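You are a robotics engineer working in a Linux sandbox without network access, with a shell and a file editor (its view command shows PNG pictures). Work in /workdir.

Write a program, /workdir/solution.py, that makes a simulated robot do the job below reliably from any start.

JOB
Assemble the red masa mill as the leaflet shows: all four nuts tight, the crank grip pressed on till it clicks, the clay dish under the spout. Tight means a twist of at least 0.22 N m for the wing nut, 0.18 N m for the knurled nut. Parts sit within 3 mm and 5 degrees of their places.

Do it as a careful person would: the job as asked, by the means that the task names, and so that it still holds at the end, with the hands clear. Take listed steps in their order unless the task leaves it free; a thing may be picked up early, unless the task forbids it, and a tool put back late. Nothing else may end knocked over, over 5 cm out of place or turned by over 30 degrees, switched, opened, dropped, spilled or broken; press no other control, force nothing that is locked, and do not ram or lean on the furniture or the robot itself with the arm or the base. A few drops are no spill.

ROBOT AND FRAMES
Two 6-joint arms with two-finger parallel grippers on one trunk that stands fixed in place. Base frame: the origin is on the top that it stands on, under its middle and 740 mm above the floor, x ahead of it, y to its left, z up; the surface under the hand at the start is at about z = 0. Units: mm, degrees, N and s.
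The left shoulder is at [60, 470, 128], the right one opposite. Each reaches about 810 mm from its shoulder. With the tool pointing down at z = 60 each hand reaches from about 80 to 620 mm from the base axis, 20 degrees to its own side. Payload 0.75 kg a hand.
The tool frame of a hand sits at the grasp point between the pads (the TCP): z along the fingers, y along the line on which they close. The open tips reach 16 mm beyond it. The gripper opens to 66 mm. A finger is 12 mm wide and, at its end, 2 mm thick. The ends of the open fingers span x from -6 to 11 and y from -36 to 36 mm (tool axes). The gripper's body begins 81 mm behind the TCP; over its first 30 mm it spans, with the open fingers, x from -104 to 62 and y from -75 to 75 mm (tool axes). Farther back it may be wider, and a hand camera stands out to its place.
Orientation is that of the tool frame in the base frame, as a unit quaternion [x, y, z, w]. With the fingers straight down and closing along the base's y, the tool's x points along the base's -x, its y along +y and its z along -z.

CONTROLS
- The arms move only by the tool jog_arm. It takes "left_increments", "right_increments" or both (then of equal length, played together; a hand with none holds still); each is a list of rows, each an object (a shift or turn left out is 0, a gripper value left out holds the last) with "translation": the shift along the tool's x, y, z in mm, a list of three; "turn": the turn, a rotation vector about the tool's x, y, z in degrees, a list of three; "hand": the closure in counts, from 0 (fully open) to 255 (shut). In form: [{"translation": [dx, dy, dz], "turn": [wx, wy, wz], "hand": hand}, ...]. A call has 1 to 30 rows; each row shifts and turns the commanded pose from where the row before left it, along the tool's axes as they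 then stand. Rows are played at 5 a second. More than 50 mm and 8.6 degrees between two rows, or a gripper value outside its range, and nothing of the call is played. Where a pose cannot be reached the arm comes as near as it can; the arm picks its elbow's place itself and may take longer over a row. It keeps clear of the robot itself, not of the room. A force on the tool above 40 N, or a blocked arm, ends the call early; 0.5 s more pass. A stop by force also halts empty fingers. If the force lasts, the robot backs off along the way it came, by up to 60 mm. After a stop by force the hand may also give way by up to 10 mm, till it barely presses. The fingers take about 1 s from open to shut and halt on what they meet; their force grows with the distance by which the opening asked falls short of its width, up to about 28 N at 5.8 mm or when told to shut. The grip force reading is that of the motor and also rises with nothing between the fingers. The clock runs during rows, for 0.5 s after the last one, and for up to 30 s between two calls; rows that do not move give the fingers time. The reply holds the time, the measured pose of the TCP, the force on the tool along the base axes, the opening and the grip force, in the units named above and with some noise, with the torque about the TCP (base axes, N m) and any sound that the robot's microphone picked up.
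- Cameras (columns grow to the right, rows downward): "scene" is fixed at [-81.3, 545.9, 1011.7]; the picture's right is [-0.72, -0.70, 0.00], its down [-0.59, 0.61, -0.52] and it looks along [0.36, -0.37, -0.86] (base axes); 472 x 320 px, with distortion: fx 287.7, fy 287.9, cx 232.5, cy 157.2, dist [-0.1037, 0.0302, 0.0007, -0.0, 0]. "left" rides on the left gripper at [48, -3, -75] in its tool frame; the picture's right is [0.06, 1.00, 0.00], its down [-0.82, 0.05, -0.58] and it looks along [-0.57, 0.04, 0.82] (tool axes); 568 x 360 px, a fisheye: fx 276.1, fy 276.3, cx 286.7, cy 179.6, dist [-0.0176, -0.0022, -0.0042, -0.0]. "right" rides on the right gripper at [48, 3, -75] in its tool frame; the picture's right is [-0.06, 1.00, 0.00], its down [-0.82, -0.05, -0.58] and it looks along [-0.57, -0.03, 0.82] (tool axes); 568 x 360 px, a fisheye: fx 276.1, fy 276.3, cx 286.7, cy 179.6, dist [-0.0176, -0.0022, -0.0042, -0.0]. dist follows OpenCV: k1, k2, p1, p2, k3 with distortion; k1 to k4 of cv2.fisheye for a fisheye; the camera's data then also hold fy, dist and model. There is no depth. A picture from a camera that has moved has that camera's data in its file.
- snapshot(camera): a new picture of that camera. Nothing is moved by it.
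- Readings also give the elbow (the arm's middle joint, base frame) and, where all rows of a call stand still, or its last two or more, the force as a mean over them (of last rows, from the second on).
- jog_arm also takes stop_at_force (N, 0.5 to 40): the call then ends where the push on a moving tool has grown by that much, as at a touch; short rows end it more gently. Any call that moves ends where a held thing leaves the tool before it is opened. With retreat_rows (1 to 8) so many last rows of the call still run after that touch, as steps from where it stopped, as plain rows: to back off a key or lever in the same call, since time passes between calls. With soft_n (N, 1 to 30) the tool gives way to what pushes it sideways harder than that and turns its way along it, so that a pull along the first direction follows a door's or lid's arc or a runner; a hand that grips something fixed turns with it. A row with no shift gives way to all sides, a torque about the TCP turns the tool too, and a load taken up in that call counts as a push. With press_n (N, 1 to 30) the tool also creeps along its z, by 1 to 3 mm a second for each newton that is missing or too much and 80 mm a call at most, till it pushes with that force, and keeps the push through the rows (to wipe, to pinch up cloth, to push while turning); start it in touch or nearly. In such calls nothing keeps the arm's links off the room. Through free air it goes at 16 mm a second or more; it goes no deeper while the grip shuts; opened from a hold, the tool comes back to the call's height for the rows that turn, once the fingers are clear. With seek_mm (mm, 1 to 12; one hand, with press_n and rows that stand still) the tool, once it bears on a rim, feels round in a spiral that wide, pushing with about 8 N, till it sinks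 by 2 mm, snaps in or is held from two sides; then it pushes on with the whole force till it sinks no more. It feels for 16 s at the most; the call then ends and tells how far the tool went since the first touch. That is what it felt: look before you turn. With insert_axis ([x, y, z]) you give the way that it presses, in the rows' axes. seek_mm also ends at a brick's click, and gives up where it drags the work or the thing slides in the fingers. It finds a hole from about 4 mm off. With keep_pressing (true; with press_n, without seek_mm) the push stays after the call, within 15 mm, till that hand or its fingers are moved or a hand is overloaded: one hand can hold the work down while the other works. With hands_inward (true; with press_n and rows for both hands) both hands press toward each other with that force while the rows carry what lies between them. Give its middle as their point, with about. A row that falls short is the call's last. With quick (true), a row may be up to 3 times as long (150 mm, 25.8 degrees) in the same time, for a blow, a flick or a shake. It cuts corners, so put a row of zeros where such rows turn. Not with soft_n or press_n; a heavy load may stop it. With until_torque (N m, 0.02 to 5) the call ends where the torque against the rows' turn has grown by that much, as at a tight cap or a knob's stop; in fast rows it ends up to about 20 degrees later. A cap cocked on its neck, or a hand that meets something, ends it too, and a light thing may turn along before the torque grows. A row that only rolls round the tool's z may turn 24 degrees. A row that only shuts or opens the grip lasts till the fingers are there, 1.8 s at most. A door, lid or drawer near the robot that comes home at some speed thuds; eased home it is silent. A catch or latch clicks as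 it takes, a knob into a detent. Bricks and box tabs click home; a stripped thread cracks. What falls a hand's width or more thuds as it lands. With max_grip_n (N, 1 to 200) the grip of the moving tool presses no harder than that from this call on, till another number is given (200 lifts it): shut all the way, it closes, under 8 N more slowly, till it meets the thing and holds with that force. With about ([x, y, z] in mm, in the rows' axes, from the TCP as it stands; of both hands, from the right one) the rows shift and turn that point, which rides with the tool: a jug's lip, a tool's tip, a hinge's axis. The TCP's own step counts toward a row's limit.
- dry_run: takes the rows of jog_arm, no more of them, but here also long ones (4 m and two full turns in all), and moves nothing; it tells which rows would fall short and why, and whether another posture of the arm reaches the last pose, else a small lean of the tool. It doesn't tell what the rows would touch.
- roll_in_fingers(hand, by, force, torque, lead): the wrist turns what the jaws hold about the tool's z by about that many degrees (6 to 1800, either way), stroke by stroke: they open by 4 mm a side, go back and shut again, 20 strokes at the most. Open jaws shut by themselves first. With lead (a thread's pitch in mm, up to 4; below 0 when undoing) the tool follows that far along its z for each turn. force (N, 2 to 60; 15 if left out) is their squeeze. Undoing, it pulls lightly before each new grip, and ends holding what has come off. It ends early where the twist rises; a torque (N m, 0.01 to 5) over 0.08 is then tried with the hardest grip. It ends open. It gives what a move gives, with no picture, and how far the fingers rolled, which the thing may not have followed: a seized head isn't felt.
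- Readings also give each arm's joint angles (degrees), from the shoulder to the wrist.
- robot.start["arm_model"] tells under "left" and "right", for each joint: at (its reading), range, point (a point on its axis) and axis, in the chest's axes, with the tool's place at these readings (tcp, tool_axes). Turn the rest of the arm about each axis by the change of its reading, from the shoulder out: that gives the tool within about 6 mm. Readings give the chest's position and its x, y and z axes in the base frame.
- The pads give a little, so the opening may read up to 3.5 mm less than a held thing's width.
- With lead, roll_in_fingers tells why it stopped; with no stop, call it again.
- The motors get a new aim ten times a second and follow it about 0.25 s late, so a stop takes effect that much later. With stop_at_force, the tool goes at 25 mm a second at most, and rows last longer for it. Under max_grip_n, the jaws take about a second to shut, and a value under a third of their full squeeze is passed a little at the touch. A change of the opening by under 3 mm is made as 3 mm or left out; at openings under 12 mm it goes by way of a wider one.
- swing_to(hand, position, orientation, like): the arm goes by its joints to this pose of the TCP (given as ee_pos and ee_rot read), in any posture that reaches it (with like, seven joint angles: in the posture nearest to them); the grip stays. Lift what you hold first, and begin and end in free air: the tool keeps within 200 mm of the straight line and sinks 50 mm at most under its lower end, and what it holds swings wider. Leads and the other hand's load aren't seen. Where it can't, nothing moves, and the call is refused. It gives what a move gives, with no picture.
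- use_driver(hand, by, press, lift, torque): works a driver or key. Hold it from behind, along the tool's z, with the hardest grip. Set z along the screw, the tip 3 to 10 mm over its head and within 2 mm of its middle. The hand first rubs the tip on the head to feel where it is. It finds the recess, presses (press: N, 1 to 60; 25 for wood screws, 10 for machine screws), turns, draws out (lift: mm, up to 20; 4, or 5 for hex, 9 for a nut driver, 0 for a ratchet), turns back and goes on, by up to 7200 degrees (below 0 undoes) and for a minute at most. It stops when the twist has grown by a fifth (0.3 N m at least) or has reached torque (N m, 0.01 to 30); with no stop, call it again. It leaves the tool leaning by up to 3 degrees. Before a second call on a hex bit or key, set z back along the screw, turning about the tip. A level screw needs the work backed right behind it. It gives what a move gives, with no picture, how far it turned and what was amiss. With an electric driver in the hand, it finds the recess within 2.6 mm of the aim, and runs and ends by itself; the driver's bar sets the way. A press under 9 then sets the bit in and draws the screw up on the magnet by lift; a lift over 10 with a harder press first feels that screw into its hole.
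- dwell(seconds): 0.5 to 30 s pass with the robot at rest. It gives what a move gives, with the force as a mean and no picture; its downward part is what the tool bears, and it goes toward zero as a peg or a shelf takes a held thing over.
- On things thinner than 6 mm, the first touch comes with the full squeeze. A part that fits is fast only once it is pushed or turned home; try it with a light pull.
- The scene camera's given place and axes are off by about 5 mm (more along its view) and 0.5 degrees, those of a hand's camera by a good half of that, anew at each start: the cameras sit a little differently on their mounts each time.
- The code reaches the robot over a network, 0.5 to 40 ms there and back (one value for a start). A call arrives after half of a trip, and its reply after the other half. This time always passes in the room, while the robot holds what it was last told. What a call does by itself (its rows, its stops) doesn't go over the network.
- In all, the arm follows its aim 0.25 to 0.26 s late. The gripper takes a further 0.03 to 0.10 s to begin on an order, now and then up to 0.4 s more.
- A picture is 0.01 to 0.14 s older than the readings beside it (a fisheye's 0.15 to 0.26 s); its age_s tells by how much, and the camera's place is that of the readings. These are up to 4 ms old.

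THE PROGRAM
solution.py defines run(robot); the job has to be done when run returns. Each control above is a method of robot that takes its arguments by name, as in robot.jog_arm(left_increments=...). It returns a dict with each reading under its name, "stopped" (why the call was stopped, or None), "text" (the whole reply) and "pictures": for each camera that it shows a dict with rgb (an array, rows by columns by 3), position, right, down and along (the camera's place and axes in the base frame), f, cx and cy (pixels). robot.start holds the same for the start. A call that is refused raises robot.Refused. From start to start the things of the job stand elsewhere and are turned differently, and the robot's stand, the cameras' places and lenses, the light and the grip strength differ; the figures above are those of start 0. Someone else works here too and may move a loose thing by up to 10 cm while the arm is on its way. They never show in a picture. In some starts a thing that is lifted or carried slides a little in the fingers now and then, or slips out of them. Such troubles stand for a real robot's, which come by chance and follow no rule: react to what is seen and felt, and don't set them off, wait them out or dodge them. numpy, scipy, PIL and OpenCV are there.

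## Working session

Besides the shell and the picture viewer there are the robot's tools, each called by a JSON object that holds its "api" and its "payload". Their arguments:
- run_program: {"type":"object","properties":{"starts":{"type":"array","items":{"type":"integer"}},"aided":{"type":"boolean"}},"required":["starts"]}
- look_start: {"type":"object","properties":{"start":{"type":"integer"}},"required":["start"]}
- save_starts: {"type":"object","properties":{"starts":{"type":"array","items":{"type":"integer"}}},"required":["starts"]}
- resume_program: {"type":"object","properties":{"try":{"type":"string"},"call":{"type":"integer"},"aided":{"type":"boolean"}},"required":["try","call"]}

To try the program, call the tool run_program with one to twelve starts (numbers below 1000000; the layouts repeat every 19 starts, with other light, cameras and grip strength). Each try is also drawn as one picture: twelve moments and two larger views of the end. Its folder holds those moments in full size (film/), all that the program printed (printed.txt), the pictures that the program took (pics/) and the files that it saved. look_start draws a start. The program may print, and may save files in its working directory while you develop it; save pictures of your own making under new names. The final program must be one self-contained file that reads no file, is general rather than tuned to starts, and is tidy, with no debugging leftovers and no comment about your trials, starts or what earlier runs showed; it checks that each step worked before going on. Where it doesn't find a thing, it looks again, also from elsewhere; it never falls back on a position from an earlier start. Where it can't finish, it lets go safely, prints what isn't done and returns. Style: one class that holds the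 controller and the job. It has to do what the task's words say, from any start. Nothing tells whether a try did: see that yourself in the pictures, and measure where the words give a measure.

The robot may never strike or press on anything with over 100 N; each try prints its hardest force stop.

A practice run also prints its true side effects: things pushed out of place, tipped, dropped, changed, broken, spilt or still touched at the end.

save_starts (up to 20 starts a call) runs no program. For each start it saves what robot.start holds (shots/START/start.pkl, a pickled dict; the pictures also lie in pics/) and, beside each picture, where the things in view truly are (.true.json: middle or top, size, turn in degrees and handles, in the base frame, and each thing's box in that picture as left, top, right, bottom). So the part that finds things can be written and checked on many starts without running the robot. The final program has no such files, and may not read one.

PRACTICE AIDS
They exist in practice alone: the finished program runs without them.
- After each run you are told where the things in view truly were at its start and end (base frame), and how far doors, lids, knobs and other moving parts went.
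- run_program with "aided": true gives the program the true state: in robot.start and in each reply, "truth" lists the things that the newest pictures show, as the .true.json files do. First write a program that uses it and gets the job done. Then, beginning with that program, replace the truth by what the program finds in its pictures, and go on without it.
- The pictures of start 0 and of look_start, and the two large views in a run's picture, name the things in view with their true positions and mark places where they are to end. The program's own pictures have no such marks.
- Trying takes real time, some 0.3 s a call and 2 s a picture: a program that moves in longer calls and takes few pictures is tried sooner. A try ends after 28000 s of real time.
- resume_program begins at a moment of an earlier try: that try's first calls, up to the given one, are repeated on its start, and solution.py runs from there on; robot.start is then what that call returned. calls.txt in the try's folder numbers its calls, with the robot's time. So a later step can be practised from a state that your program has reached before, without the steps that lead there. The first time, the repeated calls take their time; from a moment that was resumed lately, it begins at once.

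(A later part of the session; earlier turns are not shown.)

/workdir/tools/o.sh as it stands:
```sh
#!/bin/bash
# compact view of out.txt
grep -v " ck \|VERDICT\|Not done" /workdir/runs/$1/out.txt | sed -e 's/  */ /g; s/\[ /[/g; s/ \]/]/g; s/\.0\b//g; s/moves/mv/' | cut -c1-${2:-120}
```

```bash
cd /workdir; sed -n 910,1200p src/g_job.py
```

```text
    def fit(self, thing):
        """Takes a part to its seat from above."""
        arm = self.fetch(thing)
        self.bring(arm, thing)
        for gate in thing.gates:
            self.enter(arm, thing, gate)
        if thing.onto == 'crank':
            self.descend(arm, thing, 4)
            self.swing_crank(arm)
        self.release(arm, thing)

    def place_dish(self, dish):
        """Takes the dish in under the spout from the front, just clear of the table, and shifts it till it stands right."""
        arm = self.fetch(dish)
        self.bring(arm, dish)
        for shift in (dish.way.approach * (0.8, 0.8, 0), 0):
            self.settle(arm, shifted(self.seat_of(dish, 5), shift) @ inverse(dish.place), dish.place[:3, 3], 1.5)
        for attempt in range(5):
            if attempt:
                self.set_fingers(arm, 0)
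                self.believe(dish, inverse(arm.tool()) @ dish.place, IN_HAND, arm)
            self.check_hold(arm, dish)
            self.hold_over(arm, dish, 1)
            self.let_go(arm, dish, self.seat_of(dish), spread(3, 3, 1, 0.5, 0.5, 0))
            if dish in self.look(self.arms, [self.mill, dish]) and np.linalg.norm(self.offset(dish)[:2, 3]) < 1.5:
                break
        self.set_fingers(arm, 18)
        self.leave(arm)
        self.inspect(dish)
        dish.seated = True

    # Screwing ----------------------------------------------------------------------------------

    def wrench_posture(self, arm, nut, point, width, stroke):
        """The joints at which a stroke of the wrist around a point can begin, with the hand as upright as may be."""
        obstacles, best = self.obstacles(arm, [nut]), (np.inf, None)
        for lean, azimuth in [(0, 0), *itertools.product(range(4, 25, 4), range(0, 360, 15))]:
            joints = arm.joints_for(pose(point, tool_axes(azimuth, lean)) @ pose(-TIP), 1)
            if joints is not None and lean / 4 < best[0]:
                rolls = [np.r_[joints[:5], roll] for roll in range(-170, 171, 10)]
                gaps = np.array([self.hand_gap(arm, obstacles, each, width, 4, 12) for each in rolls])
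                for end in range(stroke // 10, len(rolls)):
                    cost = lean / 4 + 100 / max(gaps[end - stroke // 10:end + 1].min(), 0.1) ** 2 + (45 / joints[2]) ** 4
                    best = min(best, (cost, rolls[end]), key=lambda option: option[0])
        if best[0] > 15:
            raise Trouble(f'there is no room to turn the {nut.name}')
        return best[1]

    def roll(self, arm, end, width=None, shift=(0, 0, 0), **options):
        """Turns the wrist to an angle; True if the torque stopped it.

        With a width the fingers are set to it first. Without one they grip the work and turn about their own middle."""
        pivot, step = (PINCH, 8.4) if width is None else (np.eye(4), 24)
        first = arm.aim + np.r_[np.linalg.solve(arm.levers(arm.joints, arm.tool()[:3, 3])[:3].T, shift), 0, 0, 0]
        count = int(abs(end - first[5]) // step) + 1
        rows = [] if width is None else [{'hand': closure(width)}] + self.rows(arm, [first])
        rows += [{'turn': [0, 0, (first[5] - end) / count]}] * count
        stopped = self.order('jog_arm', **{arm.side + '_increments': rows}, about=pivot[:3, 3].tolist(), **options)['stopped'] or ''
        if 'force' in stopped:
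            self.take_over(arm)
            raise Trouble(f'the {arm.side} hand met something as it turned')
        arm.aim = arm.solve(spun(arm.forward(first) @ pivot, first[5] - (arm.joints[5] if stopped else end)) @ inverse(pivot))
        if stopped:
            self.take_over(arm, arm.aim)
        return 'torque' in stopped

    def twist(self, arm):
        """The torque with which the hand turns clockwise about its own axis."""
        return np.dot(self.reply[arm.side + '_wrist_torque'], -arm.tool()[:3, 2])

    def stroke(self, arm, end, torque, width=None):
        """Turns clockwise to an angle of the wrist and returns the highest twist; ends early at a torque or a slip."""
        careful, peak = 0, 0
        for _ in range(40):
            if careful:
                self.roll(arm, max(arm.aim[5] - 4, end), width)
                careful -= self.twist(arm) < torque / 2
            elif self.roll(arm, end, width, until_torque=0.7 * torque):
                careful = 5
            peak = max(peak, self.twist(arm))
            if peak >= torque or self.twist(arm) < peak - 0.15 or arm.aim[5] < end + 3:
                break
        return peak

    def aim_at(self, arm, nut):
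        """Looks where a nut is before the fingers, and how its wings are turned if it has any."""
        self.belief.loosen((arm, 'bias'), spread(0.4, 0.4, 0.3, 0.05, 0.05, 0.05))
        view = self.view(self.snapshot(arm))
        self.locate(view, self.mill)
        if nut.period:
            into, doubt = inverse(view.eye()), spread(1.2, 1.2, 2.5, 0.3, 0.3, 8)
            fits = [view.fit(nut.shape, into @ spun(nut.place, turn), doubt, self.hiders(view, nut), 2) for turn in range(0, 180, 15)]
            best = max(filter(None, fits), key=lambda fit: fit.support, default=None)
            if best and best.support > 0.3:
                self.believe(nut, upright(*nut.place[:3, 3], yaw_of(view.eye() @ best.place)), spread(0.4, 0.4, 2, 0.3, 0.3, 5))
                self.locate(view, nut)

    def straddle(self, arm, nut, point):
        """Puts the open fingers around a nut, and returns the posture from which strokes begin."""
        posture = self.wrench_posture(arm, nut, point, 42, 220)
        tool = arm.tool(posture)
        self.travel(arm, tool @ pose((0, 0, -26)), 42, rest=2)
        self.aim_at(arm, nut)
        self.settle(arm, tool, TIP, 0.8, 10)
        self.take_over(arm)
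        return posture

    def wind_back(self, arm, nut, posture, point):
        """Opens the fingers and turns them back till they are beside a nut's wings again."""
        wings = heading(inverse(arm.tool(posture))[:3, :3] @ nut.place[:3, 0])
        self.roll(arm, posture[5] - max(wrap(wings - 80, 180) + 80, 0), 42, 0.6 * (point - carry(arm.tool(), TIP)))

    def follow(self, arm, nut, slack):
        """After a stroke a wing nut is half a turn lower, and trails the fingers by their slack and the wrist's give."""
        nut.perch = max(nut.perch - 0.5, 0)
        wings = heading(arm.tool()[:3, :3] @ direction(-slack - 40 * self.twist(arm)))
        nut.place = upright(*self.seat_of(nut, nut.perch)[:3, 3], wings)

    def run_down(self, nut):
        """Turns a wing nut most of the way down by half turns, with the half-open fingers as two pins."""
        arm, point = self.left, self.seat_of(nut, 11)[:3, 3]
        self.park(self.right)
        posture = self.straddle(arm, nut, point)
        while nut.perch > 0.5:
            self.wind_back(arm, nut, posture, point)
            twist = self.stroke(arm, posture[5] - 215, 0.25, 18)
            self.follow(arm, nut, 35)
            if twist >= 0.25:
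                self.take_over(arm)
                break
        self.set_fingers(arm, 42)
        self.leave(arm)

    def tighten_wing_nut(self, nut, give):
        """Turns a wing nut by its hub till it stands a firm twist, having given way by no more than an angle."""
        arm, point = self.left, self.seat_of(nut, 11)[:3, 3]
        posture = self.straddle(arm, nut, point)
        for _ in range(14):
            self.wind_back(arm, nut, posture, point)
            self.set_fingers(arm, 22)
            self.steer(arm, PINCH[:3, 3], point - 4 * UP, 0.8)
            self.set_fingers(arm, 0)
            first, tight = arm.joints[5], False
            if 11 < arm.width < 16:
                twist = self.stroke(arm, posture[5] - 215, 0.5)
                tight = twist > 0.45 and first - arm.joints[5] < give and 11 < arm.width < 17
                self.follow(arm, nut, 5)
            self.take_over(arm)
            self.set_fingers(arm, 42)
            if tight:
                return self.leave(arm)
            self.steer(arm, TIP, point, 1.5)
            self.aim_at(arm, nut)
        raise Trouble('a wing nut does not get tight')

    # The crank ---------------------------------------------------------------------------------

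    def find_crank(self, arms):
        """Looks where the crank points, which a touch may have changed."""
        crank = self.named['crank']
        self.belief.loosen((crank, 'place'), spread(0.3, 0.3, 0.5, 1, 1, 4))
        if crank not in self.look(arms, [self.mill, crank]):
            raise Trouble('the crank is not in sight')

    def swing_crank(self, arm):
        """With a hand on the peg, brings the crank level and into the leaflet's direction."""
        crank, goal, axes = self.named['crank'], self.mill.place @ CRANK_PLACE, arm.tool()[:3, :3]
        hold, level = carry(inverse(arm.tool()) @ crank.place, PEG), upright(*goal[:3, 3], yaw_of(crank.place))
        for share in np.linspace(0, 1, int(abs(yaw_of(inverse(level) @ goal)) // 8) + 2):
            self.slide(arm, pose(carry(between(level, goal, share), PEG), axes) @ pose(-hold), 6)
        self.steer(arm, hold, carry(goal, PEG), 1.5)
        self.believe(crank, goal, SEATED)

    def take_crank(self, arm):
        """Takes the crank's peg from the side."""
        crank, obstacles = self.named['crank'], self.obstacles(arm)
        tools = [pose(carry(crank.place, PEG), tool_axes(yaw_of(self.mill.place @ CRANK_PLACE) + turn, lean)) @ inverse(PINCH)
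                 for turn in (0, -10, -20) for lean in (-55, -60)]
        tool = min(tools, key=lambda tool: self.strain(arm, obstacles, tool, 21))
        self.travel(arm, self.hover(arm, tool, 21), 21, rest=2)
        self.find_crank([arm])
        self.close_in(arm, pose(carry(crank.place, PEG), tool[:3, :3]) @ inverse(PINCH), 7)
        self.swing_crank(arm)
        self.take_over(arm)

    def tighten_knurled_nut(self, nut):
        """The right hand keeps the spindle from turning, by the crank, while the left one screws the nut down."""
        arm, twists = self.left, [0, 0]
        self.park(arm)
        self.take_crank(self.right)
        posture = self.straddle(arm, nut, self.seat_of(nut, nut.perch + 7)[:3, 3])
        while min(twists[-2:]) < 0.27 and len(twists) < 22:
            point = self.seat_of(nut, nut.perch + 7)[:3, 3]
            self.roll(arm, posture[5], 40, 0.6 * (point - carry(arm.tool(), TIP)))
            self.steer(arm, PINCH[:3, 3], point, 1.5)
            self.set_fingers(arm, 0)
            twists.append(self.stroke(arm, posture[5] - 215, 0.33))
            self.take_over(arm)
            nut.perch = max(nut.perch - 0.5, 0)
        self.believe(nut, self.seat_of(nut, nut.perch), SEATED)
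        for each, width in ((arm, 40), (self.right, 21)):
            self.set_fingers(each, width)
            self.leave(each)
        if min(twists[-2:]) < 0.27:
            raise Trouble('the knurled nut does not get tight')
        self.find_crank(self.arms)

    def press_grip(self, grip):
        """Pushes on the crank grip with shut fingers, harder and harder, till it snaps on."""
        corner, options = np.array([9.0, 0, 16]), []
        for arm, lean in itertools.product(self.arms, range(10, 46, 5)):
            top = carry(grip.place, (0, 0, 42))
            tool = pose(top, tool_axes(self.bearing(arm, top), lean)) @ pose(-corner)
            options.append((lean / 10 + self.strain(arm, self.obstacles(arm, self.arms), raised(tool, 22), 0), arm, tool))
        _, arm, tool = min(options, key=lambda option: option[0])
        self.park(self.other(arm))
        self.travel(arm, raised(tool, 22), 0, rest=2)
        self.belief.loosen((grip, 'place'), spread(2, 2, 0.5, 0.5, 0.5, 0))
        self.look([arm], [self.mill, grip])
        self.settle(arm, pose(carry(grip.place, (0, 0, 45)), tool[:3, :3]) @ pose(-corner), corner, 1)
        self.take_over(arm)
        aims, top = [arm.aim], carry(self.mill.place @ CRANK_PLACE, PEG)
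        while 'snap' not in self.heard and self.reply[arm.side + '_force'][2] < 32 and len(aims) < 12:
            at = carry(arm.tool(), corner)
            levers = arm.levers(arm.joints, at).T * (1, 1, 1, 0, 1, 0)
            aims.append(arm.aim + arm.lead_for(-4 * UP, at) + np.linalg.pinv(levers) @ np.clip((top - at) * (0.6, 0.6, 0), -2, 2))
            self.play(arm, aims[-1:], rest=2)
        self.play(arm, aims[::-1])
        self.slide(arm, raised(arm.tool(), 22), 6)
        if 'snap' not in self.heard:
            raise Trouble('the crank grip does not click')

    # The job -----------------------------------------------------------------------------------

    def recover(self, put_back=False, giving_up=False):
        """After trouble: learns whether a part is still held, and gets both hands out into the open."""
        for arm in self.arms:
            self.take_over(arm)
            thing = arm.load
            if thing and (arm.width < 0.5 or abs(arm.width - thing.way.grip.width) > 6):
                self.believe(thing, None, ON_TABLE)
            if not arm.load:
                self.set_fingers(arm, min(arm.width + 10, OPEN))
            self.leave(arm)
            if arm.load and (giving_up or put_back and thing.name != 'spindle'):
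                self.set_down(arm, thing, thing.way.start)

    def persist(self, step):
        """Tries a step a few times; True once it has worked."""
        for attempt in range(5):
            try:
                if attempt:
                    self.recover(put_back=attempt % 2 == 0)
                step()
                return True
            except (Trouble, self.robot.Refused) as trouble:
                print('Trouble:', trouble)
        return False

    def steps(self):
        """The job in the order of the leaflet."""
        nuts = [thing for thing in self.things if thing.name == 'wing nut']
        yield 'finding the mill and its parts', self.get_ready
        for thing in self.things[2:-1]:
            yield f'fitting the {thing.name}', functools.partial(self.fit, thing)
            if thing is nuts[-1]:
                # All three go most of the way down first, so that the plate stays level; then twice round.
                for nut in nuts:
                    yield 'running the wing nuts down', functools.partial(self.run_down, nut)
                for give, nut in itertools.product((360, 55), nuts):
                    yield 'tightening the wing nuts', functools.partial(self.tighten_wing_nut, nut, give)
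            elif thing.name == 'knurled nut':
                yield 'tightening the knurled nut', functools.partial(self.tighten_knurled_nut, thing)
            elif thing.name == 'crank grip':
                yield 'pressing the crank grip on', functools.partial(self.press_grip, thing)
        yield 'putting the dish under the spout', functools.partial(self.place_dish, self.things[-1])
        yield 'taking the hands away', lambda: [self.park(arm) for arm in self.arms]

    def run(self):
        steps = list(self.steps())
        while steps and self.persist(steps[0][1]):
            steps.pop(0)
        if steps:
            self.persist(lambda: self.recover(giving_up=True))
            self.persist(steps[-1][1])
            print('Not done:', '; '.join(dict.fromkeys(title for title, _ in steps)))
        else:
            print('The mill is assembled.')
```

```bash
cd /workdir; cat src/e_parts.py src/f_plan.py
```

```text
# ----------------------------------------------------------------------------------------------
# The mill and its parts. Each has its origin in the middle of its underside, with z up.
# ----------------------------------------------------------------------------------------------

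STUDS = [86.3 * direction(angle) for angle in (0, 120, 240)]
ROUND = range(0, 360, 15)
SQUARE = (0, 90, 180, 270)
CRANK_PLACE = upright(0, 0, 204.7, -90)     # in the leaflet the crank points to the right, along the bridge
PEG = np.array([110.5, 0, 21])              # the middle of the crank's peg

# Redness, blueness and lightness beside the table's, and how widely each may differ.
BRASS = (0.37, -0.5, -0.35), (0.15, 0.25, 0.6)
WOOD = (0.31, -0.16, -0.04), (0.12, 0.15, 0.3)
GREY = (0.13, 0.07, 0), (0.07, 0.09, 0.4)
BLACK = (0.1, 0.14, -0.95), (0.08, 0.1, 0.35)
BROWN = (0.57, -0.2, -0.25), (0.2, 0.17, 0.4)
RED = (0.9, 0, -0.65), (0.3, 0.15, 0.4)
TELLING = ('dish', 'gasket', 'bridge', 'bronze bush', 'nylon bush', 'block', 'upper plate', 'hopper', 'grinding plate', 'wiper',
           'crank', 'crank grip', 'knurled nut', 'worm', 'wing nut', 'spindle', 'washer')


def mill_shape():
    shape = Shape().turned([(11, 47), (11, 61), (59.8, 61), (59.8, 89.8), (70, 89.8), (70, 92.8), (75, 92.8), (74, 89.8),
                            (74, 50), (40, 50), (40, 8.2)], rings=(1, 3, 6, 8), flanks=(7,))
    for stud in STUDS:
        shape.turned([(0, 116), (2.8, 116), (2.8, 89.1)], stud[:2], rings=(1,))
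        shape.turned([(0, 89.1), (13.2, 89.1), (13.2, 75), (0, 75)], stud[:2], rings=(1,))
    for side in (1, -1):
        shape.turned([(0, 198.7), (4, 198.7), (4, 180.7), (7.3, 180.7), (7.3, 23), (13, 23), (13, 8.2)], (0, side * 108.3),
                     rings=(1, 3), flanks=(1, 3))
        shape.box((-11.9, side * 121.7, 0), (11.9, side * 142.1, 6.1))
    return shape.box((-51.4, -121.7, 0), (51.4, 121.7, 8.2)).box((-103, -30, 50), (-66, 30, 74), edges='')


def block_shape():
    return Shape().box((-69, -34.8, 0), (30, 34.8, 27)).box((-53.6, -24.4, 27), (-43.4, 24.4, 36.5))


def bush_shape(flange, body, length):
    profile = [(6.2, 0), (body, 0), (body, length), (flange, length), (flange, length + 10), (7.5, length + 10),
               (6.2, length + 8.7), (6.2, 0)]
    return Shape().turned(profile, rings=(1, 3, 4, 6), flanks=(1, 3))


def spindle_shape():
    shape = Shape().turned([(0, 182), (2.9, 182), (2.9, 166.4)], rings=(1,))
    shape.turned([(0, 153.2), (6, 153.2), (6, 90)], rings=(1,)).turned([(0, 0), (6, 0), (6, 20)], rings=(1,))
    shape.box((-7, -7, 20), (7, 7, 87.5), edges='z').square(14, 87.5)
    return shape.box((-4.1, -4.1, 153.2), (4.1, 4.1, 166.4), edges='z').square(8.2, 166.4)


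def wiper_shape():
    shape = Shape().turned([(0, 9), (16.2, 9), (16.2, 18), (0, 18)]).square(14.4, 18)
    for angle in SQUARE:
        shape.box((16.5, -1.7, 0), (56, 1.7, 18), upright(0, 0, 0, angle))
    return shape


def plate_shape():
    return Shape().turned([(0, 0), (50, 0), (50, 10), (14.8, 10), (14.8, 24), (0, 24)], rings=(1, 2, 4)).square(14.4, 24)


def worm_shape():
    shape = Shape().turned([(0, 0), (12.4, 0), (12.4, 34), (0, 34)], rings=(2,), flanks=()).square(14.2, 34)
    return shape.turned([(12.4, 1), (16.5, 2), (16.5, 28), (12.4, 30)], rings=(), flanks=())


def upper_shape():
    shape = Shape().turned([(20.7, 0), (73.5, 0), (73.5, 10), (26.5, 10), (26.5, 30), (20.7, 30), (20.7, 0)],
                           rings=(1, 2, 4, 5), flanks=(3,))
    for stud in STUDS:
        shape.turned([(3.6, 0), (11.6, 0), (11.6, 10), (3.6, 10), (3.6, 0)], stud[:2], rings=(2, 3), flanks=())
    return shape


def wing_nut_shape():
    shape = Shape().turned([(3.1, 0), (6.8, 0), (6.8, 10.3), (3.1, 10.3), (3.1, 0)], rings=(1, 2, 3), flanks=(1,))
    wing = np.array([(6.8, 0, 2.8), (11.8, 0, 5.8), (16.3, 0, 11.3), (16.3, 0, 16.6), (14.5, 0, 18.4), (8.9, 0, 18.4),
                     (6.8, 0, 10.3)])
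    for end in (1, -1):
        faces = [wing * (end, 1, 1) + (0, side, 0) for side in (1.8, -1.8)]
        shape.path(*faces[0]).path(*faces[1]).path(faces[0][3], faces[1][3]).solid(np.vstack(faces))
    return shape


def bridge_shape():
    shape = Shape().turned([(10.3, 0), (18.5, 0), (18.5, 14), (11.3, 14), (10.3, 13), (10.3, 0)], rings=(1, 2, 4), flanks=(1,))
    for end in (1, -1):
        shape.turned([(4.3, 0), (11.9, 0), (11.9, 14), (5.3, 14), (4.3, 13), (4.3, 0)], (end * 108, 0), (1, 2, 4), (1,))
        shape.box((end * 15, -9, 1), (end * 100, 9, 12.5), edges='x')
    return shape


def crank_shape():
    shape = Shape().turned([(0, 0), (14, 0), (14, 14), (0, 14)]).square(8.6, 14).box((12, -6.6, 0), (100, 6.6, 8.2), edges='x')
    return shape.turned([(0, 0), (12.4, 0), (12.4, 8.9), (3.6, 8.9), (3.6, 29.5), (0, 29.5)], (110.5, 0), rings=(1, 2, 4))


def ring_shape(inner, outer, height):
    return Shape().turned([(inner, 0), (outer, 0), (outer, height), (inner, height), (inner, 0)], rings=(1, 2, 3), flanks=())


def hopper_shape():
    return Shape().turned([(27, 0), (30, 0), (30, 20), (63, 70), (60.5, 70), (27, 20), (27, 0)], rings=(1, 3, 4, 5), flanks=(1, 2))


def knurled_nut_shape():
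    return Shape().turned([(0, 0), (13.7, 0), (13.7, 13), (8, 16), (0, 17)], rings=(1, 2), flanks=(1,))


def grip_shape():
    return Shape().turned([(0, 0), (11.6, 0), (11.7, 23), (13.9, 33.3), (9, 42), (0, 42)], rings=(1, 3, 4), flanks=(1, 2, 3))


def dish_shape():
    return Shape().turned([(0, 0), (34, 0), (46, 10), (55, 39), (52, 39), (43, 12), (32, 4), (0, 4)], rings=(2, 3, 4), flanks=(2,))


Grip = collections.namedtuple('Grip', 'cost tool width')


def holds(width, point, leans, azimuths=(0,), spins=ROUND, slant=0, cost=0, short=0):
    """Grips whose fingertips reach down to a point, or stop short of it, with a cost that grows along the list of leans."""
    grips = []
    for (rank, lean), azimuth, spin in itertools.product(enumerate(leans), azimuths, spins):
        pinch = pose(point + UP * (4 * np.cos(lean * DEG) + 5 * abs(np.sin(lean * DEG))), tool_axes(azimuth, lean))
        tipped = pose(point, rotation((slant * DEG, 0, 0))) @ pose(np.negative(point))
        grips.append(Grip(cost + rank / 2, upright(0, 0, 0, spin) @ tipped @ pinch @ inverse(raised(PINCH, short)), width))
    return grips


@dataclasses.dataclass(eq=False, repr=False)
class Thing:
    """A part: its looks, how it is held and fitted, and its place in the base frame or in a hand."""

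    name: str
    shape: Shape
    colour: tuple
    period: float = 0           # the turn after which it looks the same; 0 if it is round
    grips: list = ()
    onto: str = 'mill'          # what it is fitted to
    seat: np.ndarray = None     # its place on that
    turns: tuple = ROUND        # the turns at which it fits its seat
    gates: tuple = ()           # heights over the seat at which it enters a narrow fit
    perch: float = 0            # the height over the seat at which it rests before it is screwed or pressed home
    drop: float = 0             # how far above the seat the fingers may have to let go
    wobble: float = 0           # by how many degrees it may lean on its seat
    rest: float = 0             # its height as it lies ready
    stand: tuple = None         # what it lies ready on, and where on that
    tilts: tuple = ()           # the angles at which it may come to lie when it falls over
    place: np.ndarray = None
    holder: Arm = None
    way: 'Way' = None           # how it is being brought to its seat
    turn: float = 0
    seated: bool = False

    def __post_init__(self):
        self.fine, self.coarse = self.shape.cloud(3), self.shape.cloud(8)
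        self.size = np.linalg.norm(self.coarse, axis=1).max()
        turns = [rotation((tilt * DEG, 0, 0)) for tilt in (0, *self.tilts)]
        self.poses = [pose(-UP * (self.fine @ turn[2]).min(), turn) for turn in turns]

    def where(self):
        return self.place if self.holder is None else self.holder.tool() @ self.place


def make_things():
    """The mill, the block that the spindle stands in, and the parts in the order of the leaflet.

    The costly grips are for parts that have fallen on the table."""
    any_lean, steep = (0, 10, -10, 20, -20, 30, 40, 45, -35, -45), (-45, -40, 45, 50, -50, 40, 35, 55, 30, 20)
    sideways, from_below = (90, -90, 65, -65), (135, -135, 160, -160)
    bronze_grips = holds(31, (0, 0, 15), any_lean) + holds(31, (0, 0, 12), sideways, cost=9) + holds(21, (0, 0, 3), from_below, cost=9)
    nylon_grips = holds(29, (0, 0, 17), any_lean) + holds(29, (0, 0, 14), sideways, cost=9) + holds(19, (0, 0, 4), from_below, cost=9)
    spindle_grips = (holds(13, (0, 0, 72), (55, 50, 60, 65), spins=SQUARE)
                     + holds(13, (0, 0, 72), (55, 60, 65, 90, -90), spins=SQUARE, cost=4, short=2.5)
                     + holds(13, (0, 0, 45), sideways, spins=SQUARE, cost=9, short=2.5))
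    worm_grips = holds(32, (0, 0, 17), steep) + holds(32, (0, 0, 12), sideways, cost=9)
    gasket_grips = holds(9, (0, 64.6, -1), any_lean, (0, 180)) + holds(9, (0, 64.6, 2.2), any_lean, (0, 180), cost=3)
    wing_nut_grips = [grip for spin in (0, 15, -15, 30, -30, 45, -45)
                      for grip in holds(13, (0, 0, 3), any_lean, (0, 180), (spin,), cost=(spin / 25) ** 2)]
    wing_nut_grips += holds(32, (0, 0, 8), (45, -45, *sideways), (90, 270), (0,), cost=9, short=2.5)
    hopper_grips = holds(2, (0, 52.8, 56.7), (0, 10, -10), (0, 180), slant=-33.5)
    hopper_grips += holds(2, (0, 52.8, 56.7), (30, -30, 50, -50), (0, 180), slant=-33.5, cost=9)
    crank_grips = [grip for x in (26, 50, 80) for grip in holds(13, (x, 0, 3), any_lean, (0, 180), (0,), cost=x / 13 - 2)]
    crank_grips += holds(7, (110.5, 0, 12), any_lean, range(0, 360, 30), (0,), cost=6)
    bridge_grips = holds(36, (0, 0, 4), any_lean, spins=(0, 180)) + holds(36, (0, 0, 4), any_lean, spins=(-30, 30, 150, 210), cost=2)
    return [
        Thing('mill', mill_shape(), RED, 360),
        Thing('block', block_shape(), WOOD, 360),
        Thing('bronze bush', bush_shape(15.7, 10.6, 12), BRASS, 0, bronze_grips,
              'mill', upright(0, 0, 49), gates=(12,), tilts=(67, 90, 180)),
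        Thing('spindle', spindle_shape(), GREY, 90, spindle_grips,
              'mill', upright(0, 0, 49, 28), SQUARE, (21.5,), wobble=1.5, stand=('block', upright(0, 0, 7)), tilts=(90,)),
        Thing('wiper', wiper_shape(), GREY, 90, holds(31, (0, 0, 9), steep, (45,), SQUARE),
              'spindle', upright(0, 0, 14), SQUARE, (139, 74), drop=50),
        Thing('grinding plate', plate_shape(), GREY, 90, holds(29, (0, 0, 13), steep),
              'spindle', upright(0, 0, 32), SQUARE, (121, 56), drop=40),
        Thing('worm', worm_shape(), GREY, 90, worm_grips,
              'spindle', upright(0, 0, 56), SQUARE, (97, 32), drop=20, tilts=(90,)),
        Thing('gasket', ring_shape(59.8, 69.5, 4), BROWN, 0, gasket_grips,
              'mill', upright(0, 0, 90), drop=10, rest=14),
        Thing('upper plate', upper_shape(), GREY, 120, holds(53, (0, 0, 14), steep),
              'mill', upright(0, 0, 94), (0, 120, 240), (45, 22)),
        *(Thing('wing nut', wing_nut_shape(), BRASS, 180, wing_nut_grips,
                'mill', pose(stud + UP * 104), gates=(11.7,), perch=6, tilts=(90,)) for stud in STUDS),
        Thing('hopper', hopper_shape(), GREY, 0, hopper_grips,
              'mill', upright(0, 0, 104), gates=(20,), tilts=(64.8,)),
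        Thing('bridge', bridge_shape(), RED, 180, bridge_grips,
              'mill', upright(0, 0, 180.2, 90), (0, 180), (18,)),
        Thing('nylon bush', bush_shape(14.7, 9.6, 14), BLACK, 0, nylon_grips,
              'spindle', upright(0, 0, 131.2), gates=(34.7, 21.3, 14), tilts=(70, 90, 180)),
        Thing('crank', crank_shape(), GREY, 360, crank_grips,
              'spindle', upright(0, 0, 155.7), SQUARE, (26.3, 10.7), wobble=2),
        Thing('washer', ring_shape(3.4, 11.9, 3), GREY, 0, holds(23, (0, 0, -2), any_lean) + holds(23, (0, 0, 2.2), any_lean, cost=3),
              'spindle', upright(0, 0, 169.7), gates=(12.3,), drop=8, stand=('block', upright(-48.5, 0, 37))),
        Thing('knurled nut', knurled_nut_shape(), BLACK, 0, holds(27, (0, 0, 4), any_lean) + holds(27, (0, 0, 2), sideways, cost=9),
              'spindle', upright(0, 0, 172.7), gates=(9.3,), perch=5, tilts=(90,)),
        Thing('crank grip', grip_shape(), BROWN, 0, holds(24, (0, 0, 16), any_lean) + holds(24, (0, 0, 16), sideways, cost=9),
              'crank', upright(110.5, 0, 8.9), gates=(20.6,), tilts=(86,)),
        Thing('dish', dish_shape(), BROWN, 0, holds(3, (0, 49.3, 25), (0, 10, 20, -10), (0, 180), slant=-17),
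              'mill', upright(-120, 0, 0)),
    ]


# ----------------------------------------------------------------------------------------------
# Searching: several views put together into a plan of the table, in which the parts are sought.
# ----------------------------------------------------------------------------------------------

class Plan:
    """Edges and colours of a patch of the table as seen from above, level by level."""

    CELL = 1.5

    def __init__(self, views, low, high):
        self.views, self.layers = views, {}
        self.knots = np.dstack(np.meshgrid(*(np.arange(a, b, 8 * self.CELL) for a, b in zip(low, high)), indexing='ij'))
        self.places = cv2.resize(self.knots, None, fx=8, fy=8)
        self.free, self.tints = np.ones(self.places.shape[:2], np.float32), []
        for view in views:
            red, green, blue = np.moveaxis(np.log(view.image() + 10), 2, 0)
            around = cv2.medianBlur(view.rgb[..., 1].astype(np.uint8), 61)
            tint = np.dstack([red - green, blue - green, green - np.log(around + np.float32(10))])
            table = tint[(view.open > 0) & (red - green < -0.06) & (blue < green)]
            self.tints.append(np.float16(tint - np.median(table, axis=0) if len(table) > 3000 else tint))

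    def layer(self, height):
        """Five channels: the edges' strength by their doubled angle, redness, blueness and lightness."""
        if height not in self.layers:
            total, weights = np.zeros(self.places.shape[:2] + (5,), np.float32), np.full(self.places.shape[:2], 0.1, np.float32)
            for view, tint in zip(self.views, self.tints):
                points = carry(inverse(view.eye()), np.insert(self.knots, 2, height, axis=2))
                near = (300 / np.linalg.norm(points, axis=2)) ** 4 * view.shows(points)
                if near.max() > 0.2:
                    box = tuple(slice(i.min(), i.max() + 1) for i in np.nonzero(near > 0.2))
                    pixels, near = (cv2.resize(a[box].astype(np.float32), None, fx=8, fy=8) for a in (view.project(points), near))
                    box = tuple(slice(8 * part.start, 8 * part.stop) for part in box)
                    weight = near * cv2.erode(view.at(view.open, pixels, cv2.INTER_NEAREST), None)
                    colours = view.at(np.float32(tint), pixels)
                    edges = doubled_edges(*(cv2.Scharr(colours, -1, *way) / 32 for way in ((0, 1), (1, 0))))
                    total[box] += np.dstack([edges, colours]) * weight[..., None]
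                    weights[box] += weight
            self.layers[height] = np.float16(cv2.split(cv2.GaussianBlur(total / weights[..., None], (0, 0), 0.6)))
        return self.layers[height]

    def strike(self, points):
        """Leaves out the cells under these points, which belong to something known."""
        cells = np.round((points[:, :2] - self.places[8, 8]) / self.CELL).astype(int) + 8
        taken = np.zeros_like(self.free)
        taken[tuple(cells[((cells >= 0) & (cells < taken.shape)).all(1)].T)] = 1
        self.free *= 1 - cv2.dilate(taken, np.ones((5, 5)))

    def add(self, score, image, point, factor):
        """Adds to each cell's score what the image holds at a point's distance from it."""
        i, j = np.round(point[:2] / self.CELL).astype(int)
        rows, columns = score.shape
        to = score[max(-i, 0):rows - max(i, 0), max(-j, 0):columns - max(j, 0)]
        cv2.scaleAdd(image[max(i, 0):rows - max(-i, 0), max(j, 0):columns - max(-j, 0)], factor, to, to)

    def candidates(self, thing, rest, count):
        """The places where the plan looks most like the thing in a resting pose, each with its score."""
        eye, draw = rest[2, :3] * 1e4, np.random.default_rng(0)
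        edges, tangents = thing.shape.outline(eye, self.CELL)
        level = draw.permutation(np.nonzero((abs(tangents @ rest[2, :3]) < 0.45) & ~thing.shape.hides(edges, eye))[0])[:60]
        edges, tangents = carry(rest, edges), tangents @ rest[:3, :3].T
        face = carry(rest, draw.permutation(thing.fine[~thing.shape.hides(thing.fine, eye, 0.1)])[:30])
        *heights, middle = 5 * np.round((np.r_[edges[level, 2], face[:, 2].mean()] + thing.rest) / 5)
        layers = {height: [channel * self.free for channel in self.layer(height)[:2]] for height in set(heights)}
        unlike = sum(((tint - mean) / width) ** 2 for tint, mean, width in zip(np.float32(self.layer(middle)[2:]), *thing.colour))
        likeness = np.exp(-unlike / 2) * self.free
        best, yaws = np.full((2, *likeness.shape), -1.0)
        for yaw in np.arange(0, 360 if on_its_side(rest) else thing.period or 1, 3 * self.CELL / thing.size / DEG):
            turn, score = upright(0, 0, 0, yaw), np.zeros_like(likeness)
            for point in carry(turn, face):
                self.add(score, likeness, point, 1 / len(face))
            for point, (x, y, _), height in zip(carry(turn, edges[level]), carry(turn, tangents[level]), heights):
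                self.add(score, layers[height][0], point, (y * y - x * x) / len(level))
                self.add(score, layers[height][1], point, -2 * x * y / len(level))
            yaws[score > best] = yaw
            best = np.maximum(best, score)
        found = []
        for _ in range(count):
            cell = np.unravel_index(best.argmax(), best.shape)
            found.append((best[cell], upright(*self.places[cell], thing.rest, yaws[cell]) @ rest))
            best[np.linalg.norm(self.places - self.places[cell], axis=2) < 20] = -1
        return found
```

```bash
cd /workdir; cat tools/devjob.py tools/exp.py
```

```text
import os; os.environ['OPENBLAS_NUM_THREADS']='1'; os.environ['OMP_NUM_THREADS']='1'
import sys,types,traceback
exec(open('/workdir/tools/dev.py').read()); cv2.setNumThreads(0)
import io
class Counted:
    def __init__(s,robot): s._l=[]; s._r=robot; s.start=robot.start; s.Refused=robot.Refused; s.n=0; s.t=0; s.real=0; s.truth={}; s.note(robot.start)
    def note(s,r):
        s.t=r.get('time_s',s.t); w=0
        s.last=r.get('truth') or getattr(s,'_l',[]); s._l=s.last
        for t in r.get('truth') or []:
            n=t['name']
            if n=='wing nut': n+=str(w); w+=1
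            s.truth[n]=t
    def __getattr__(s,name):
        def f(**kw):
            t=time.time(); s.n+=1; r=getattr(s._r,name)(**kw); s.real+=time.time()-t; s.note(r)
            for l in r.get('text','').split('\n'):
                if any(w in l.lower() for w in ('sound','click','thud','crack','heard','microph')): print(f'[{s.n} {s.t:.0f}s] SOUND',name,l[:200],[k for k in r if not k.startswith(('left','right','chest','head','text','pictures','truth','time_s','stopped'))],flush=True)
            return r
        return f
class P(pickle.Pickler):
    def persistent_id(s,o):
        if isinstance(o,Counted): return 'robot'
        if isinstance(o,type) and o.__name__ in ('Grip','Way','Arm','Thing','Shape','Belief','Dev','MillAssembler','Fit','View','Exp') : return o.__name__
class U(pickle.Unpickler):
    def persistent_load(s,k): return s.robot if k=='robot' else globals().get(k,Dev)
def save(o,path):
    with open(path,'wb') as f: P(f).dump(o)
def load(path,robot=None):
    with open(path,'rb') as f: u=U(f); u.robot=robot; return u.load()
def fmt(p): return '%s yaw %.1f tilt %.1f'%(p[:3,3].round(1),yaw_of(p),tilt_of(p))
def describe(T):
    z=T[:3,2]; lean=np.degrees(np.arccos(-z[2])); return '%s%.0f@%.0f'%('-' if T[2,0]>0.01 else '',lean,heading(z) if lean>1 else heading(-T[:3,0]))
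def tw(p): t=to_twist(p); return np.r_[t[:3],t[3:]/DEG].round(1)
class Dev(MillAssembler):
    verbose=True; keep=True
    def __init__(s,robot):
        super().__init__(Counted(robot)); s.moves=[]; s.fits=[]; s.newmill=1
    def say(s,*a): print(f'[{s.robot.n} {s.robot.t:.0f}s]',*a,flush=True); s.log('#',*a)
    def log(s,*a):
        with open('log.txt','a') as f: print(f'[{s.robot.n} {s.robot.t:.0f}s]',*a,file=f)
    def order(s,control,**kw):
        r=super().order(control,**kw)
        if control!='jog_arm' or r['stopped'] or 'sound' in r or any(w in r['text'] for w in ('click','thud','crack','reach')): s.log(control,r['stopped'],{k:v for k,v in r.items() if not k.startswith(('left_','right_','chest','head','text','pictures','truth','time_s','stopped'))},'|'.join(l for l in r['text'].split('\n') if not l.startswith(('left_','right_','chest','head','time_s')))[:500])
        return r
    def glide(s,arm,way,pace,rest=0,lead=None,led=1):
        q0,aim0,sag0=arm.joints,arm.aim,arm.sag
        super().glide(arm,way,pace,rest,lead,led)
        s.moves.append((s.robot.n,arm.side,q0,aim0,sag0,way[-1],way[-2] if len(way)>1 else q0,arm.aim,arm.joints,lead is None,arm.load and arm.load.name,s.reply[arm.side+'_force'],s.reply[arm.side+'_wrist_torque']))
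    def bring(s,arm,th):
        if th.name in getattr(s,'drops',[]): s.drops.remove(th.name); s.dropping=int(np.random.default_rng(s.robot.n).integers(8,27))
        super().bring(arm,th)
    def play(s,arm,aims,*a,**k):
        n=getattr(s,'dropping',0)
        if not n: return super().play(arm,aims,*a,**k)
        s.dropping=0; rows=s.rows(arm,aims); n=min(n,len(rows)-6); rows=rows[:n+2]; rows[n]['hand']=closure(arm.width+12); th=arm.load
        s.order('jog_arm',**{arm.side+'_increments':rows}); s.take_over(arm); s.say(' DROP',th.name,'row',n,'at',th.where()[:3,3].round()); s.set_fingers(arm,0)
        s.robot.snapshot(camera='scene'); s.say('  lies',[(t['centre'],t['tilt']) for t in s.robot.last if th.name.split()[-1] in t['name'] and th.name.split()[0] in t['name'] and np.linalg.norm(th.where()[:2,3]-t['centre'][:2])<150])
        raise Trouble('dropped')
    def snapshot(s,arm):
        r=super().snapshot(arm); r[0]['n']=s.robot.n; return r
    def view(s,snapshot):
        v=MillAssembler.view(snapshot); v.rgb=snapshot[0]['rgb']; v.n=snapshot[0].get('n',0); return v
    def locate(s,view,thing,least=0.35,**kw):
        before=inverse(view.eye())@thing.where(); dep=s.dependence(view,thing); got=[]; orig=view.fit
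        def fit(*a,**k): got.append((orig(*a,**k),a)); return got[-1][0]
        view.fit=fit; sur=[]; so=s.belief.surprise; s.belief.surprise=lambda *a:(sur.append(so(*a)),sur[-1])[1]
        try: r=super().locate(view,thing,least,**kw)
        finally: del view.fit; del s.belief.surprise
        f=got[-1][0] if got else None
        if f is None: s.log('fit',view.n,view.arm.side[0],thing.name,'hidden'); return r
        d=to_twist(inverse(before)@f.place)
        s.log('fit',view.n,view.arm.side[0],thing.name,'OK' if r else 'REJ','sup %.2f n %d sur %.1f'%(f.support,len(f.points),sur[-1] if sur else -1),'d',np.r_[d[:3],d[3:]/DEG].round(1),'dist %.0f'%np.linalg.norm(f.place[:3,3]))
        if s.keep:
            uv=view.project(carry(f.place,f.points)); c=(uv.max(0)+uv.min(0))/2; h=max((uv.max(0)-uv.min(0)).max()/2*1.3,25)
            im=draw(view,[(uv,(255,0,255) if r else (0,0,255))],(c[0],c[1],h),400); cv2.putText(im,'%d%s %s %.2f'%(view.n,view.arm.side[0],thing.name,f.support),(4,14),0,0.5,(0,255,255))
            os.makedirs('fits',exist_ok=True); cv2.imwrite('fits/%04d_%s.jpg'%(view.n,thing.name.replace(' ','_')),im)
        return r
    def lower(s,arm,th,height,*a,**k):
        b=s.offset(th); r=super().lower(arm,th,height,*a,**k); t=lambda p:np.r_[to_twist(p)[:3],to_twist(p)[3:]/DEG].round(1)
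        if height<b[2,3]: s.log('  lower',round(height,1),t(b),'->',t(s.offset(th)),np.array(s.reply[arm.side+'_force']))
        return r
    def plan(s,th):
        w=super().plan(th); th=w.thing; s.say(th.name,th.place[:2,3].round(),w.arm.side[0],'%.1f'%w.cost,describe(s.lying(th)@w.grip.tool),'->',describe(w.goal@w.grip.tool),'drop',w.drop,'' if w.final else 'stage %s tilt %.0f>%.0f'%(w.goal[:2,3].round(),tilt_of(w.start),tilt_of(w.goal))); return w
    def grasp(s,th,way):
        try: super().grasp(th,way)
        finally: s.log('held',way.arm.width,th.holder and tw(way.grip.tool@th.place))
    def find(s,arm,th):
        s.say(' FIND',th.name); super().find(arm,th); s.say(' found',fmt(th.place))
    def enter(s,arm,th,g):
        n=len(s.moves); s.rubs=[]
        try: super().enter(arm,th,g)
        finally: s.say(' gate',g,'moves',len(s.moves)-n,' '.join(s.rubs[-12:]),tw(s.offset(th)))
    def descend(s,arm,th,h):
        s.rubs=[]; r=super().descend(arm,th,h); s.say(' down',round(h,1),' '.join(s.rubs),tw(s.offset(th)),s.reply[arm.side+'_force']); return r
    def inspect(s,th):
        super().inspect(th); s.say(' inspect',tw(s.offset(th)),s.true(th))
    def ratings(s,views,th,hs):
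        r=super().ratings(views,th,hs); s.say(' ratings',(r*100).astype(int)); return r
    def rub(s,arm,th,h,radius,*a):
        b=s.offset(th)[2,3]; r=super().rub(arm,th,h,radius,*a); s.rubs=getattr(s,'rubs',[])+['%.0f>%.0f'%(b,r)]; s.log('  rub',radius,round(b,1),'->',round(r,1),'trim',a[-1].round(1)); return r
    def orient(s,view,th,*a,**k):
        p=th.place; super().orient(view,th,*a,**k); s.log('  orient',round(yaw_of(inverse(p)@th.place),1))
    def true(s,th):
        key={'spindle':'mill spindle','wiper':'masa wiper','worm':'feed worm','gasket':'ring gasket','hopper':'corn hopper','bridge':'bearing bridge','crank':'mill crank','washer':'crank washer','dish':'clay dish'}.get(th.name,th.name)
        return [(t['centre'][:2],t['foot_top_z'],t['yaw'],t['tilt']) for t in s.robot.last if t['name']==key and np.linalg.norm(th.where()[:2,3]-t['centre'][:2])<70]
    def persist(s,step):
        s.at=getattr(s,'at',0)
        if s.at: s.checkpoint('%02d'%s.at)
        ok=super().persist(step); s.at+=1; pickle.dump(s.moves,open('moves.pkl','wb')); return ok
    def recover(s,**k):
        s.say(' RECOVER',k,[(a.width,a.load and a.load.name) for a in s.arms]); super().recover(**k)
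    def steps(s):
        return list(super().steps())[getattr(s,'at',0):getattr(s,'until',99)]
    def stroke(s,arm,end,torque,width=None):
        q=arm.joints[5]; r=super().stroke(arm,end,torque,width); s.log('stroke',width or 0,'T %.2f by %.0f q6 %.0f w %.1f'%(r,q-arm.joints[5],arm.joints[5],arm.width),np.array(s.reply[arm.side+'_force']))
        if r>0.24: s.say(' twist %.2f by %.0f w %.1f'%(r,q-arm.joints[5],arm.width))
        return r
    def checkpoint(s,name):
        s.absolute=s.robot.n+getattr(s,'base',0); save(s,f'ck_{name}.pkl'); s.say('ck',name,'call',s.robot.n+getattr(s,'base',0),'cpu %.0f real %.0f'%(time.process_time(),s.robot.real))
    @classmethod
    def resume(cls,robot,path):
        s=load(path,Counted(robot)); s.__class__=cls; s.reply=robot.start; s.moves=[]; s.heard=getattr(s,'heard',''); s.base=getattr(s,'absolute',0)
        for a in s.arms: a.read(robot.start)
        new=make_things(); s.draw=np.random.default_rng(0)
        for a,b in zip(s.things,new):
            for k,v in vars(b).items():
                if k not in ('place','holder','seated')+(('way','perch') if 'way' in vars(a) else ())+(('turn',) if 'turn' in vars(a) else ())+(('stand','rest') if 'gates' in vars(a) and k in ('stand','rest') and a.place is not None else ()): setattr(a,k,v)
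        return s
exec(open('/workdir/tools/devjob.py').read())
import glob,re
def start_no(): return int(re.search(r'start(\d+)',os.getcwd()).group(1))
def describe(T):
    z=T[:3,2]; lean=np.degrees(np.arccos(-z[2])); return '%s%.0f@%.0f'%('-' if T[2,0]>0.01 else '',lean,heading(z) if lean>1 else heading(-T[:3,0]))
def guard(f):
    def run(robot):
        box={}
        try: f(robot,box)
        except Exception:
            traceback.print_exc(file=sys.stdout,limit=-2)
            if 's' in box: vars(box['s']).pop('roll',0); save(box['s'],'fail.pkl')
        if 's' in box: pickle.dump(box['s'].moves,open('moves.pkl','wb'))
    return run
def tw(p): t=to_twist(p); return np.r_[t[:3],t[3:]/DEG].round(1)
def take(s,arm,th,goals,drop=0):
    for _ in range(3):
        start=s.lying(th); c,grip,goal,d=s.choose(arm,th,start,goals,drop)
        s.say(th.name,arm.side,'cost %.1f'%c,describe(start@grip),'->',describe(goal@grip),'drop',d)
        s.travel(arm,s.hover(arm,start@grip,th.width+12),th.width+12,rest=2)
        if not s.sight(arm,th): raise Trouble('not seen')
        s.say(' seen',tw(inverse(start)@th.place))
        if span(start,s.lying(th))<35: break
    s.grasp(arm,th,grip); s.say(' held w %.1f'%arm.width,tw(grip@th.place))
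    return goal,d

def begin(robot,box,path=None):
    s=box['s']=Dev.resume(robot,path or f'/workdir/v/found{start_no()}.pkl'); s.floor=0; s.keep=True
    if not getattr(s,'newmill',0): s.mill.place=raised(s.mill.place,-2); s.newmill=1
    if path is None:
        for a in s.arms: a.sag=np.zeros(6)
    return s

def take_part(s,arm,th):
    th.turn=0; base=s.seat_of(th)
    goal,d=take(s,arm,th,[spun(base,t) for t in th.turns],th.drop)
    th.turn=yaw_of(inverse(base)@goal); th.stand=None; th.let=d
    return d
def F(s,arm): return np.array(s.reply[arm.side+'_force'])
def bring(s,arm,th):
    rise=s.headroom(s.obstacles(arm),th,s.seat_of(th))
    s.travel(arm,s.seat_of(th,rise)@inverse(th.place)); s.watch(s.other(arm)); s.say('rise %.0f'%rise,s.check_hold(arm,th),tw(s.offset(th)))
def gate(s,arm,th,g):
    s.hold_over(arm,th,g+5,1.0); ok=s.check_hold(arm,th); s.hold_over(arm,th,g+3); s.say('gate',g,ok,tw(s.offset(th)),F(s,arm))
    h=s.lower(arm,th,g-6); s.say(' ->',tw(s.offset(th)),F(s,arm)); return h<g-2.5
def seat(s,arm,th,d=0):
    s.lower(arm,th,d-2 if d==0 else d,6); s.say('seat',tw(s.offset(th)),F(s,arm))
    s.let_go(arm,th,s.seat_of(th),spread(.5,.5,1,.3,.3,2)); s.say('let go',arm.width)
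def truth(s,name):
    t=s.robot.truth.get(name); return t and {k:v for k,v in t.items() if k in('middle','turn','turned','tilt','turn_deg')}
def load_view(s,path):
    import json
    p=json.load(open(path[:-4]+'.json')); p['rgb']=cv2.imread(path)[:,:,::-1]
    arm=s.left if 'left' in path.split('/')[-1] else s.right
    reading=camera_pose(p)@inverse(arm.given_mount); j=arm.solve(reading)
    return s.view((p,arm,j,arm.width)),j

def tr(s,name,cam='right',high=True):
    r=s.robot.snapshot(camera=cam)
    return [(t['centre'],t['yaw'],t['tilt'],t['foot_top_z']) for t in r['truth'] if t['name']==name and (not high or t['centre'][2]>50)]
def TQ(s,arm): return np.array(s.reply[arm.side+'_wrist_torque'])

WANT={'bronze bush':49,'mill spindle':49,'masa wiper':63,'grinding plate':81,'feed worm':105,'ring gasket':90,'upper plate':94,'corn hopper':104,'bearing bridge':180,'nylon bush':180,'mill crank':203.5,'crank washer':218,'knurled nut':221,'crank grip':211.5,'clay dish':0,'wing nut':104}
def verdict(s):
    for cam in ('left','right','scene'): s.robot.snapshot(camera=cam)
    bad=[]
    for n,t in s.robot.truth.items():
        k=n.rstrip('012')
        if k not in WANT: continue
        c=np.array(t['centre'][:2])-(395,90); r=np.hypot(*c)
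        off={'upper plate':abs(r-12.5),'mill crank':abs(r-54.5),'crank grip':abs(r-111),'wing nut':abs(r-86.5),'clay dish':np.hypot(*(c+(120,0)))}.get(k,r)
        if off>3 or abs(t['foot_top_z'][0]-WANT[k])>2.5 or t['tilt']>3 or (k=='mill crank' and abs(t['yaw']+90)>5): bad.append((n,t['centre'],t['foot_top_z'][0],t['tilt'],t['yaw']))
    return bad
def quiet(f):
    def run(robot):
        import contextlib
        box={}
        with open('out.txt','w',buffering=1) as o, contextlib.redirect_stdout(o):
            try:
                f(robot,box)
                if 'truth' in robot.start: print('VERDICT',verdict(box['s']))
            except Exception:
                traceback.print_exc(file=sys.stdout,limit=-4)
                if 's' in box: save(box['s'],'fail.pkl')
        L=open('out.txt').read().split('\n'); print(sum('Trouble' in l for l in L),'troubles;',' / '.join(l[:110] for l in L[-3:]))
    return run
```

```bash
cd /workdir; for n in 0 1; do echo "=== $n"; tools/o.sh 059_start$n 150 | grep -E "DROP|lies|RESULT|TROUBLE|Trouble|GOT|FIND|found|PLAN|plan" | head -60; done
```

```text
=== 0
[43 82s] RESULT ready True
[55 136s] DROP wing nut row 21 at [322. 20. 123.]
[57 137s] lies [([246, -22, 10], 0)]
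Trouble: dropped
[61 140s] FIND wing nut
Trouble: the wing nut is nowhere to be seen
[90 189s] FIND wing nut
Trouble: the wing nut is nowhere to be seen
[118 235s] FIND wing nut
Trouble: the wing nut is nowhere to be seen
[146 279s] FIND wing nut
Trouble: the wing nut is nowhere to be seen
[170 316s] RESULT wing nut False
[185 345s] DROP hopper row 24 at [457. 153. 168.]
[187 346s] lies [([494, 231, 35], 0)]
Trouble: dropped
[191 349s] FIND hopper
[216 388s] found [491.4 235.8 1.] yaw 0 tilt 0.1
[226 412s] GOT hopper w 3.4 [-0.4 -2.1 0.7 -1.5 0.1 -0.3] [([492, 230], [19, 94], 102, 2)]
[231 417s] RESULT hopper True
[242 442s] DROP bronze bush row 24 at [377. 76. 111.]
[244 443s] lies [([425, 123, 72], 180)]
Trouble: dropped
[248 446s] FIND bronze bush
Trouble: the bronze bush is nowhere to be seen
[277 492s] FIND bronze bush
Trouble: the bronze bush is nowhere to be seen
[305 540s] FIND bronze bush
Trouble: the bronze bush is nowhere to be seen
[333 589s] FIND bronze bush
Trouble: the bronze bush is nowhere to be seen
[357 626s] RESULT bronze bush False
[373 665s] DROP spindle row 25 at [425. -200. 223.]
[375 666s] lies [([454, -114, 9], 88)]
Trouble: dropped
[379 669s] FIND spindle
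[403 704s] found [464.8 -199.5 8.2] yaw -173.2 tilt 89.8
[414 730s] GOT spindle w 13.4 [-0.4 -1.3 1.5 -1.4 0.6 0.4] []
[419 735s] RESULT spindle True
=== 1
[43 82s] RESULT ready True
[53 131s] DROP washer row 15 at [493. -100. 179.]
[55 132s] lies []
Trouble: dropped
[59 135s] FIND washer
[83 170s] found [588.6 -299.3 -0.2] yaw -0 tilt 0
[94 217s] GOT washer w 21.1 [0.4 0.1 3.5 -1.3 -0.7 0.4] [([597, -297], [23, 27], -171, 2)]
[99 222s] RESULT washer True
[110 244s] DROP worm row 8 at [335. -8. 137.]
[112 246s] lies [([320, -27, 17], 90)]
Trouble: dropped
[116 249s] FIND worm
[142 290s] found [513.2 554.2 16.5] yaw 64.1 tilt 90
[145 300s] FIND hopper
[148 309s] found [363.3 568.7 -0.2] yaw -0 tilt 0.1
Trouble: no hand can bring the worm to its place
Trouble: no hand can bring the worm to its place
Trouble: no hand can bring the worm to its place
Trouble: no hand can bring the worm to its place
[160 321s] RESULT worm False
[174 347s] DROP gasket row 14 at [336. 395. 166.]
[176 348s] lies [([278, 361, 10], 6)]
Trouble: dropped
[180 351s] FIND gasket
[205 389s] found [270.3 359.1 3.7] yaw -0 tilt 0.2
Trouble: the left fingers closed to 0 mm, not to 9 mm
Trouble: the left fingers closed to 0 mm, not to 9 mm
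[237 440s] GOT gasket w 7.2 [-0.1 1.9 1.6 -5.1 0.3 -0.1] [([281, 364], [22, 45], -154, 6)]
[242 446s] RESULT gasket True
[254 466s] DROP wing nut row 12 at [317. 2. 132.]
[256 468s] lies [([175, 27, 10], 0), ([268, 18, 7], 90), ([253, -128, 10], 0)]
Trouble: dropped
[260 471s] FIND wing nut
[285 510s] found [270.7 20.2 7.8] yaw -86.9 tilt 90
Trouble: the left fingers closed to 21.4 mm, not to 32 mm
Trouble: the left fingers closed to 21.7 mm, not to 32 mm
[311 577s] FIND knurled nut
[316 587s] found [286.9 39.5 -0.4] yaw 0 tilt 0
Trouble: no hand can bring the wing nut to its place
Trouble: no hand can bring the wing nut to its place
[335 620s] RESULT wing nut False
```

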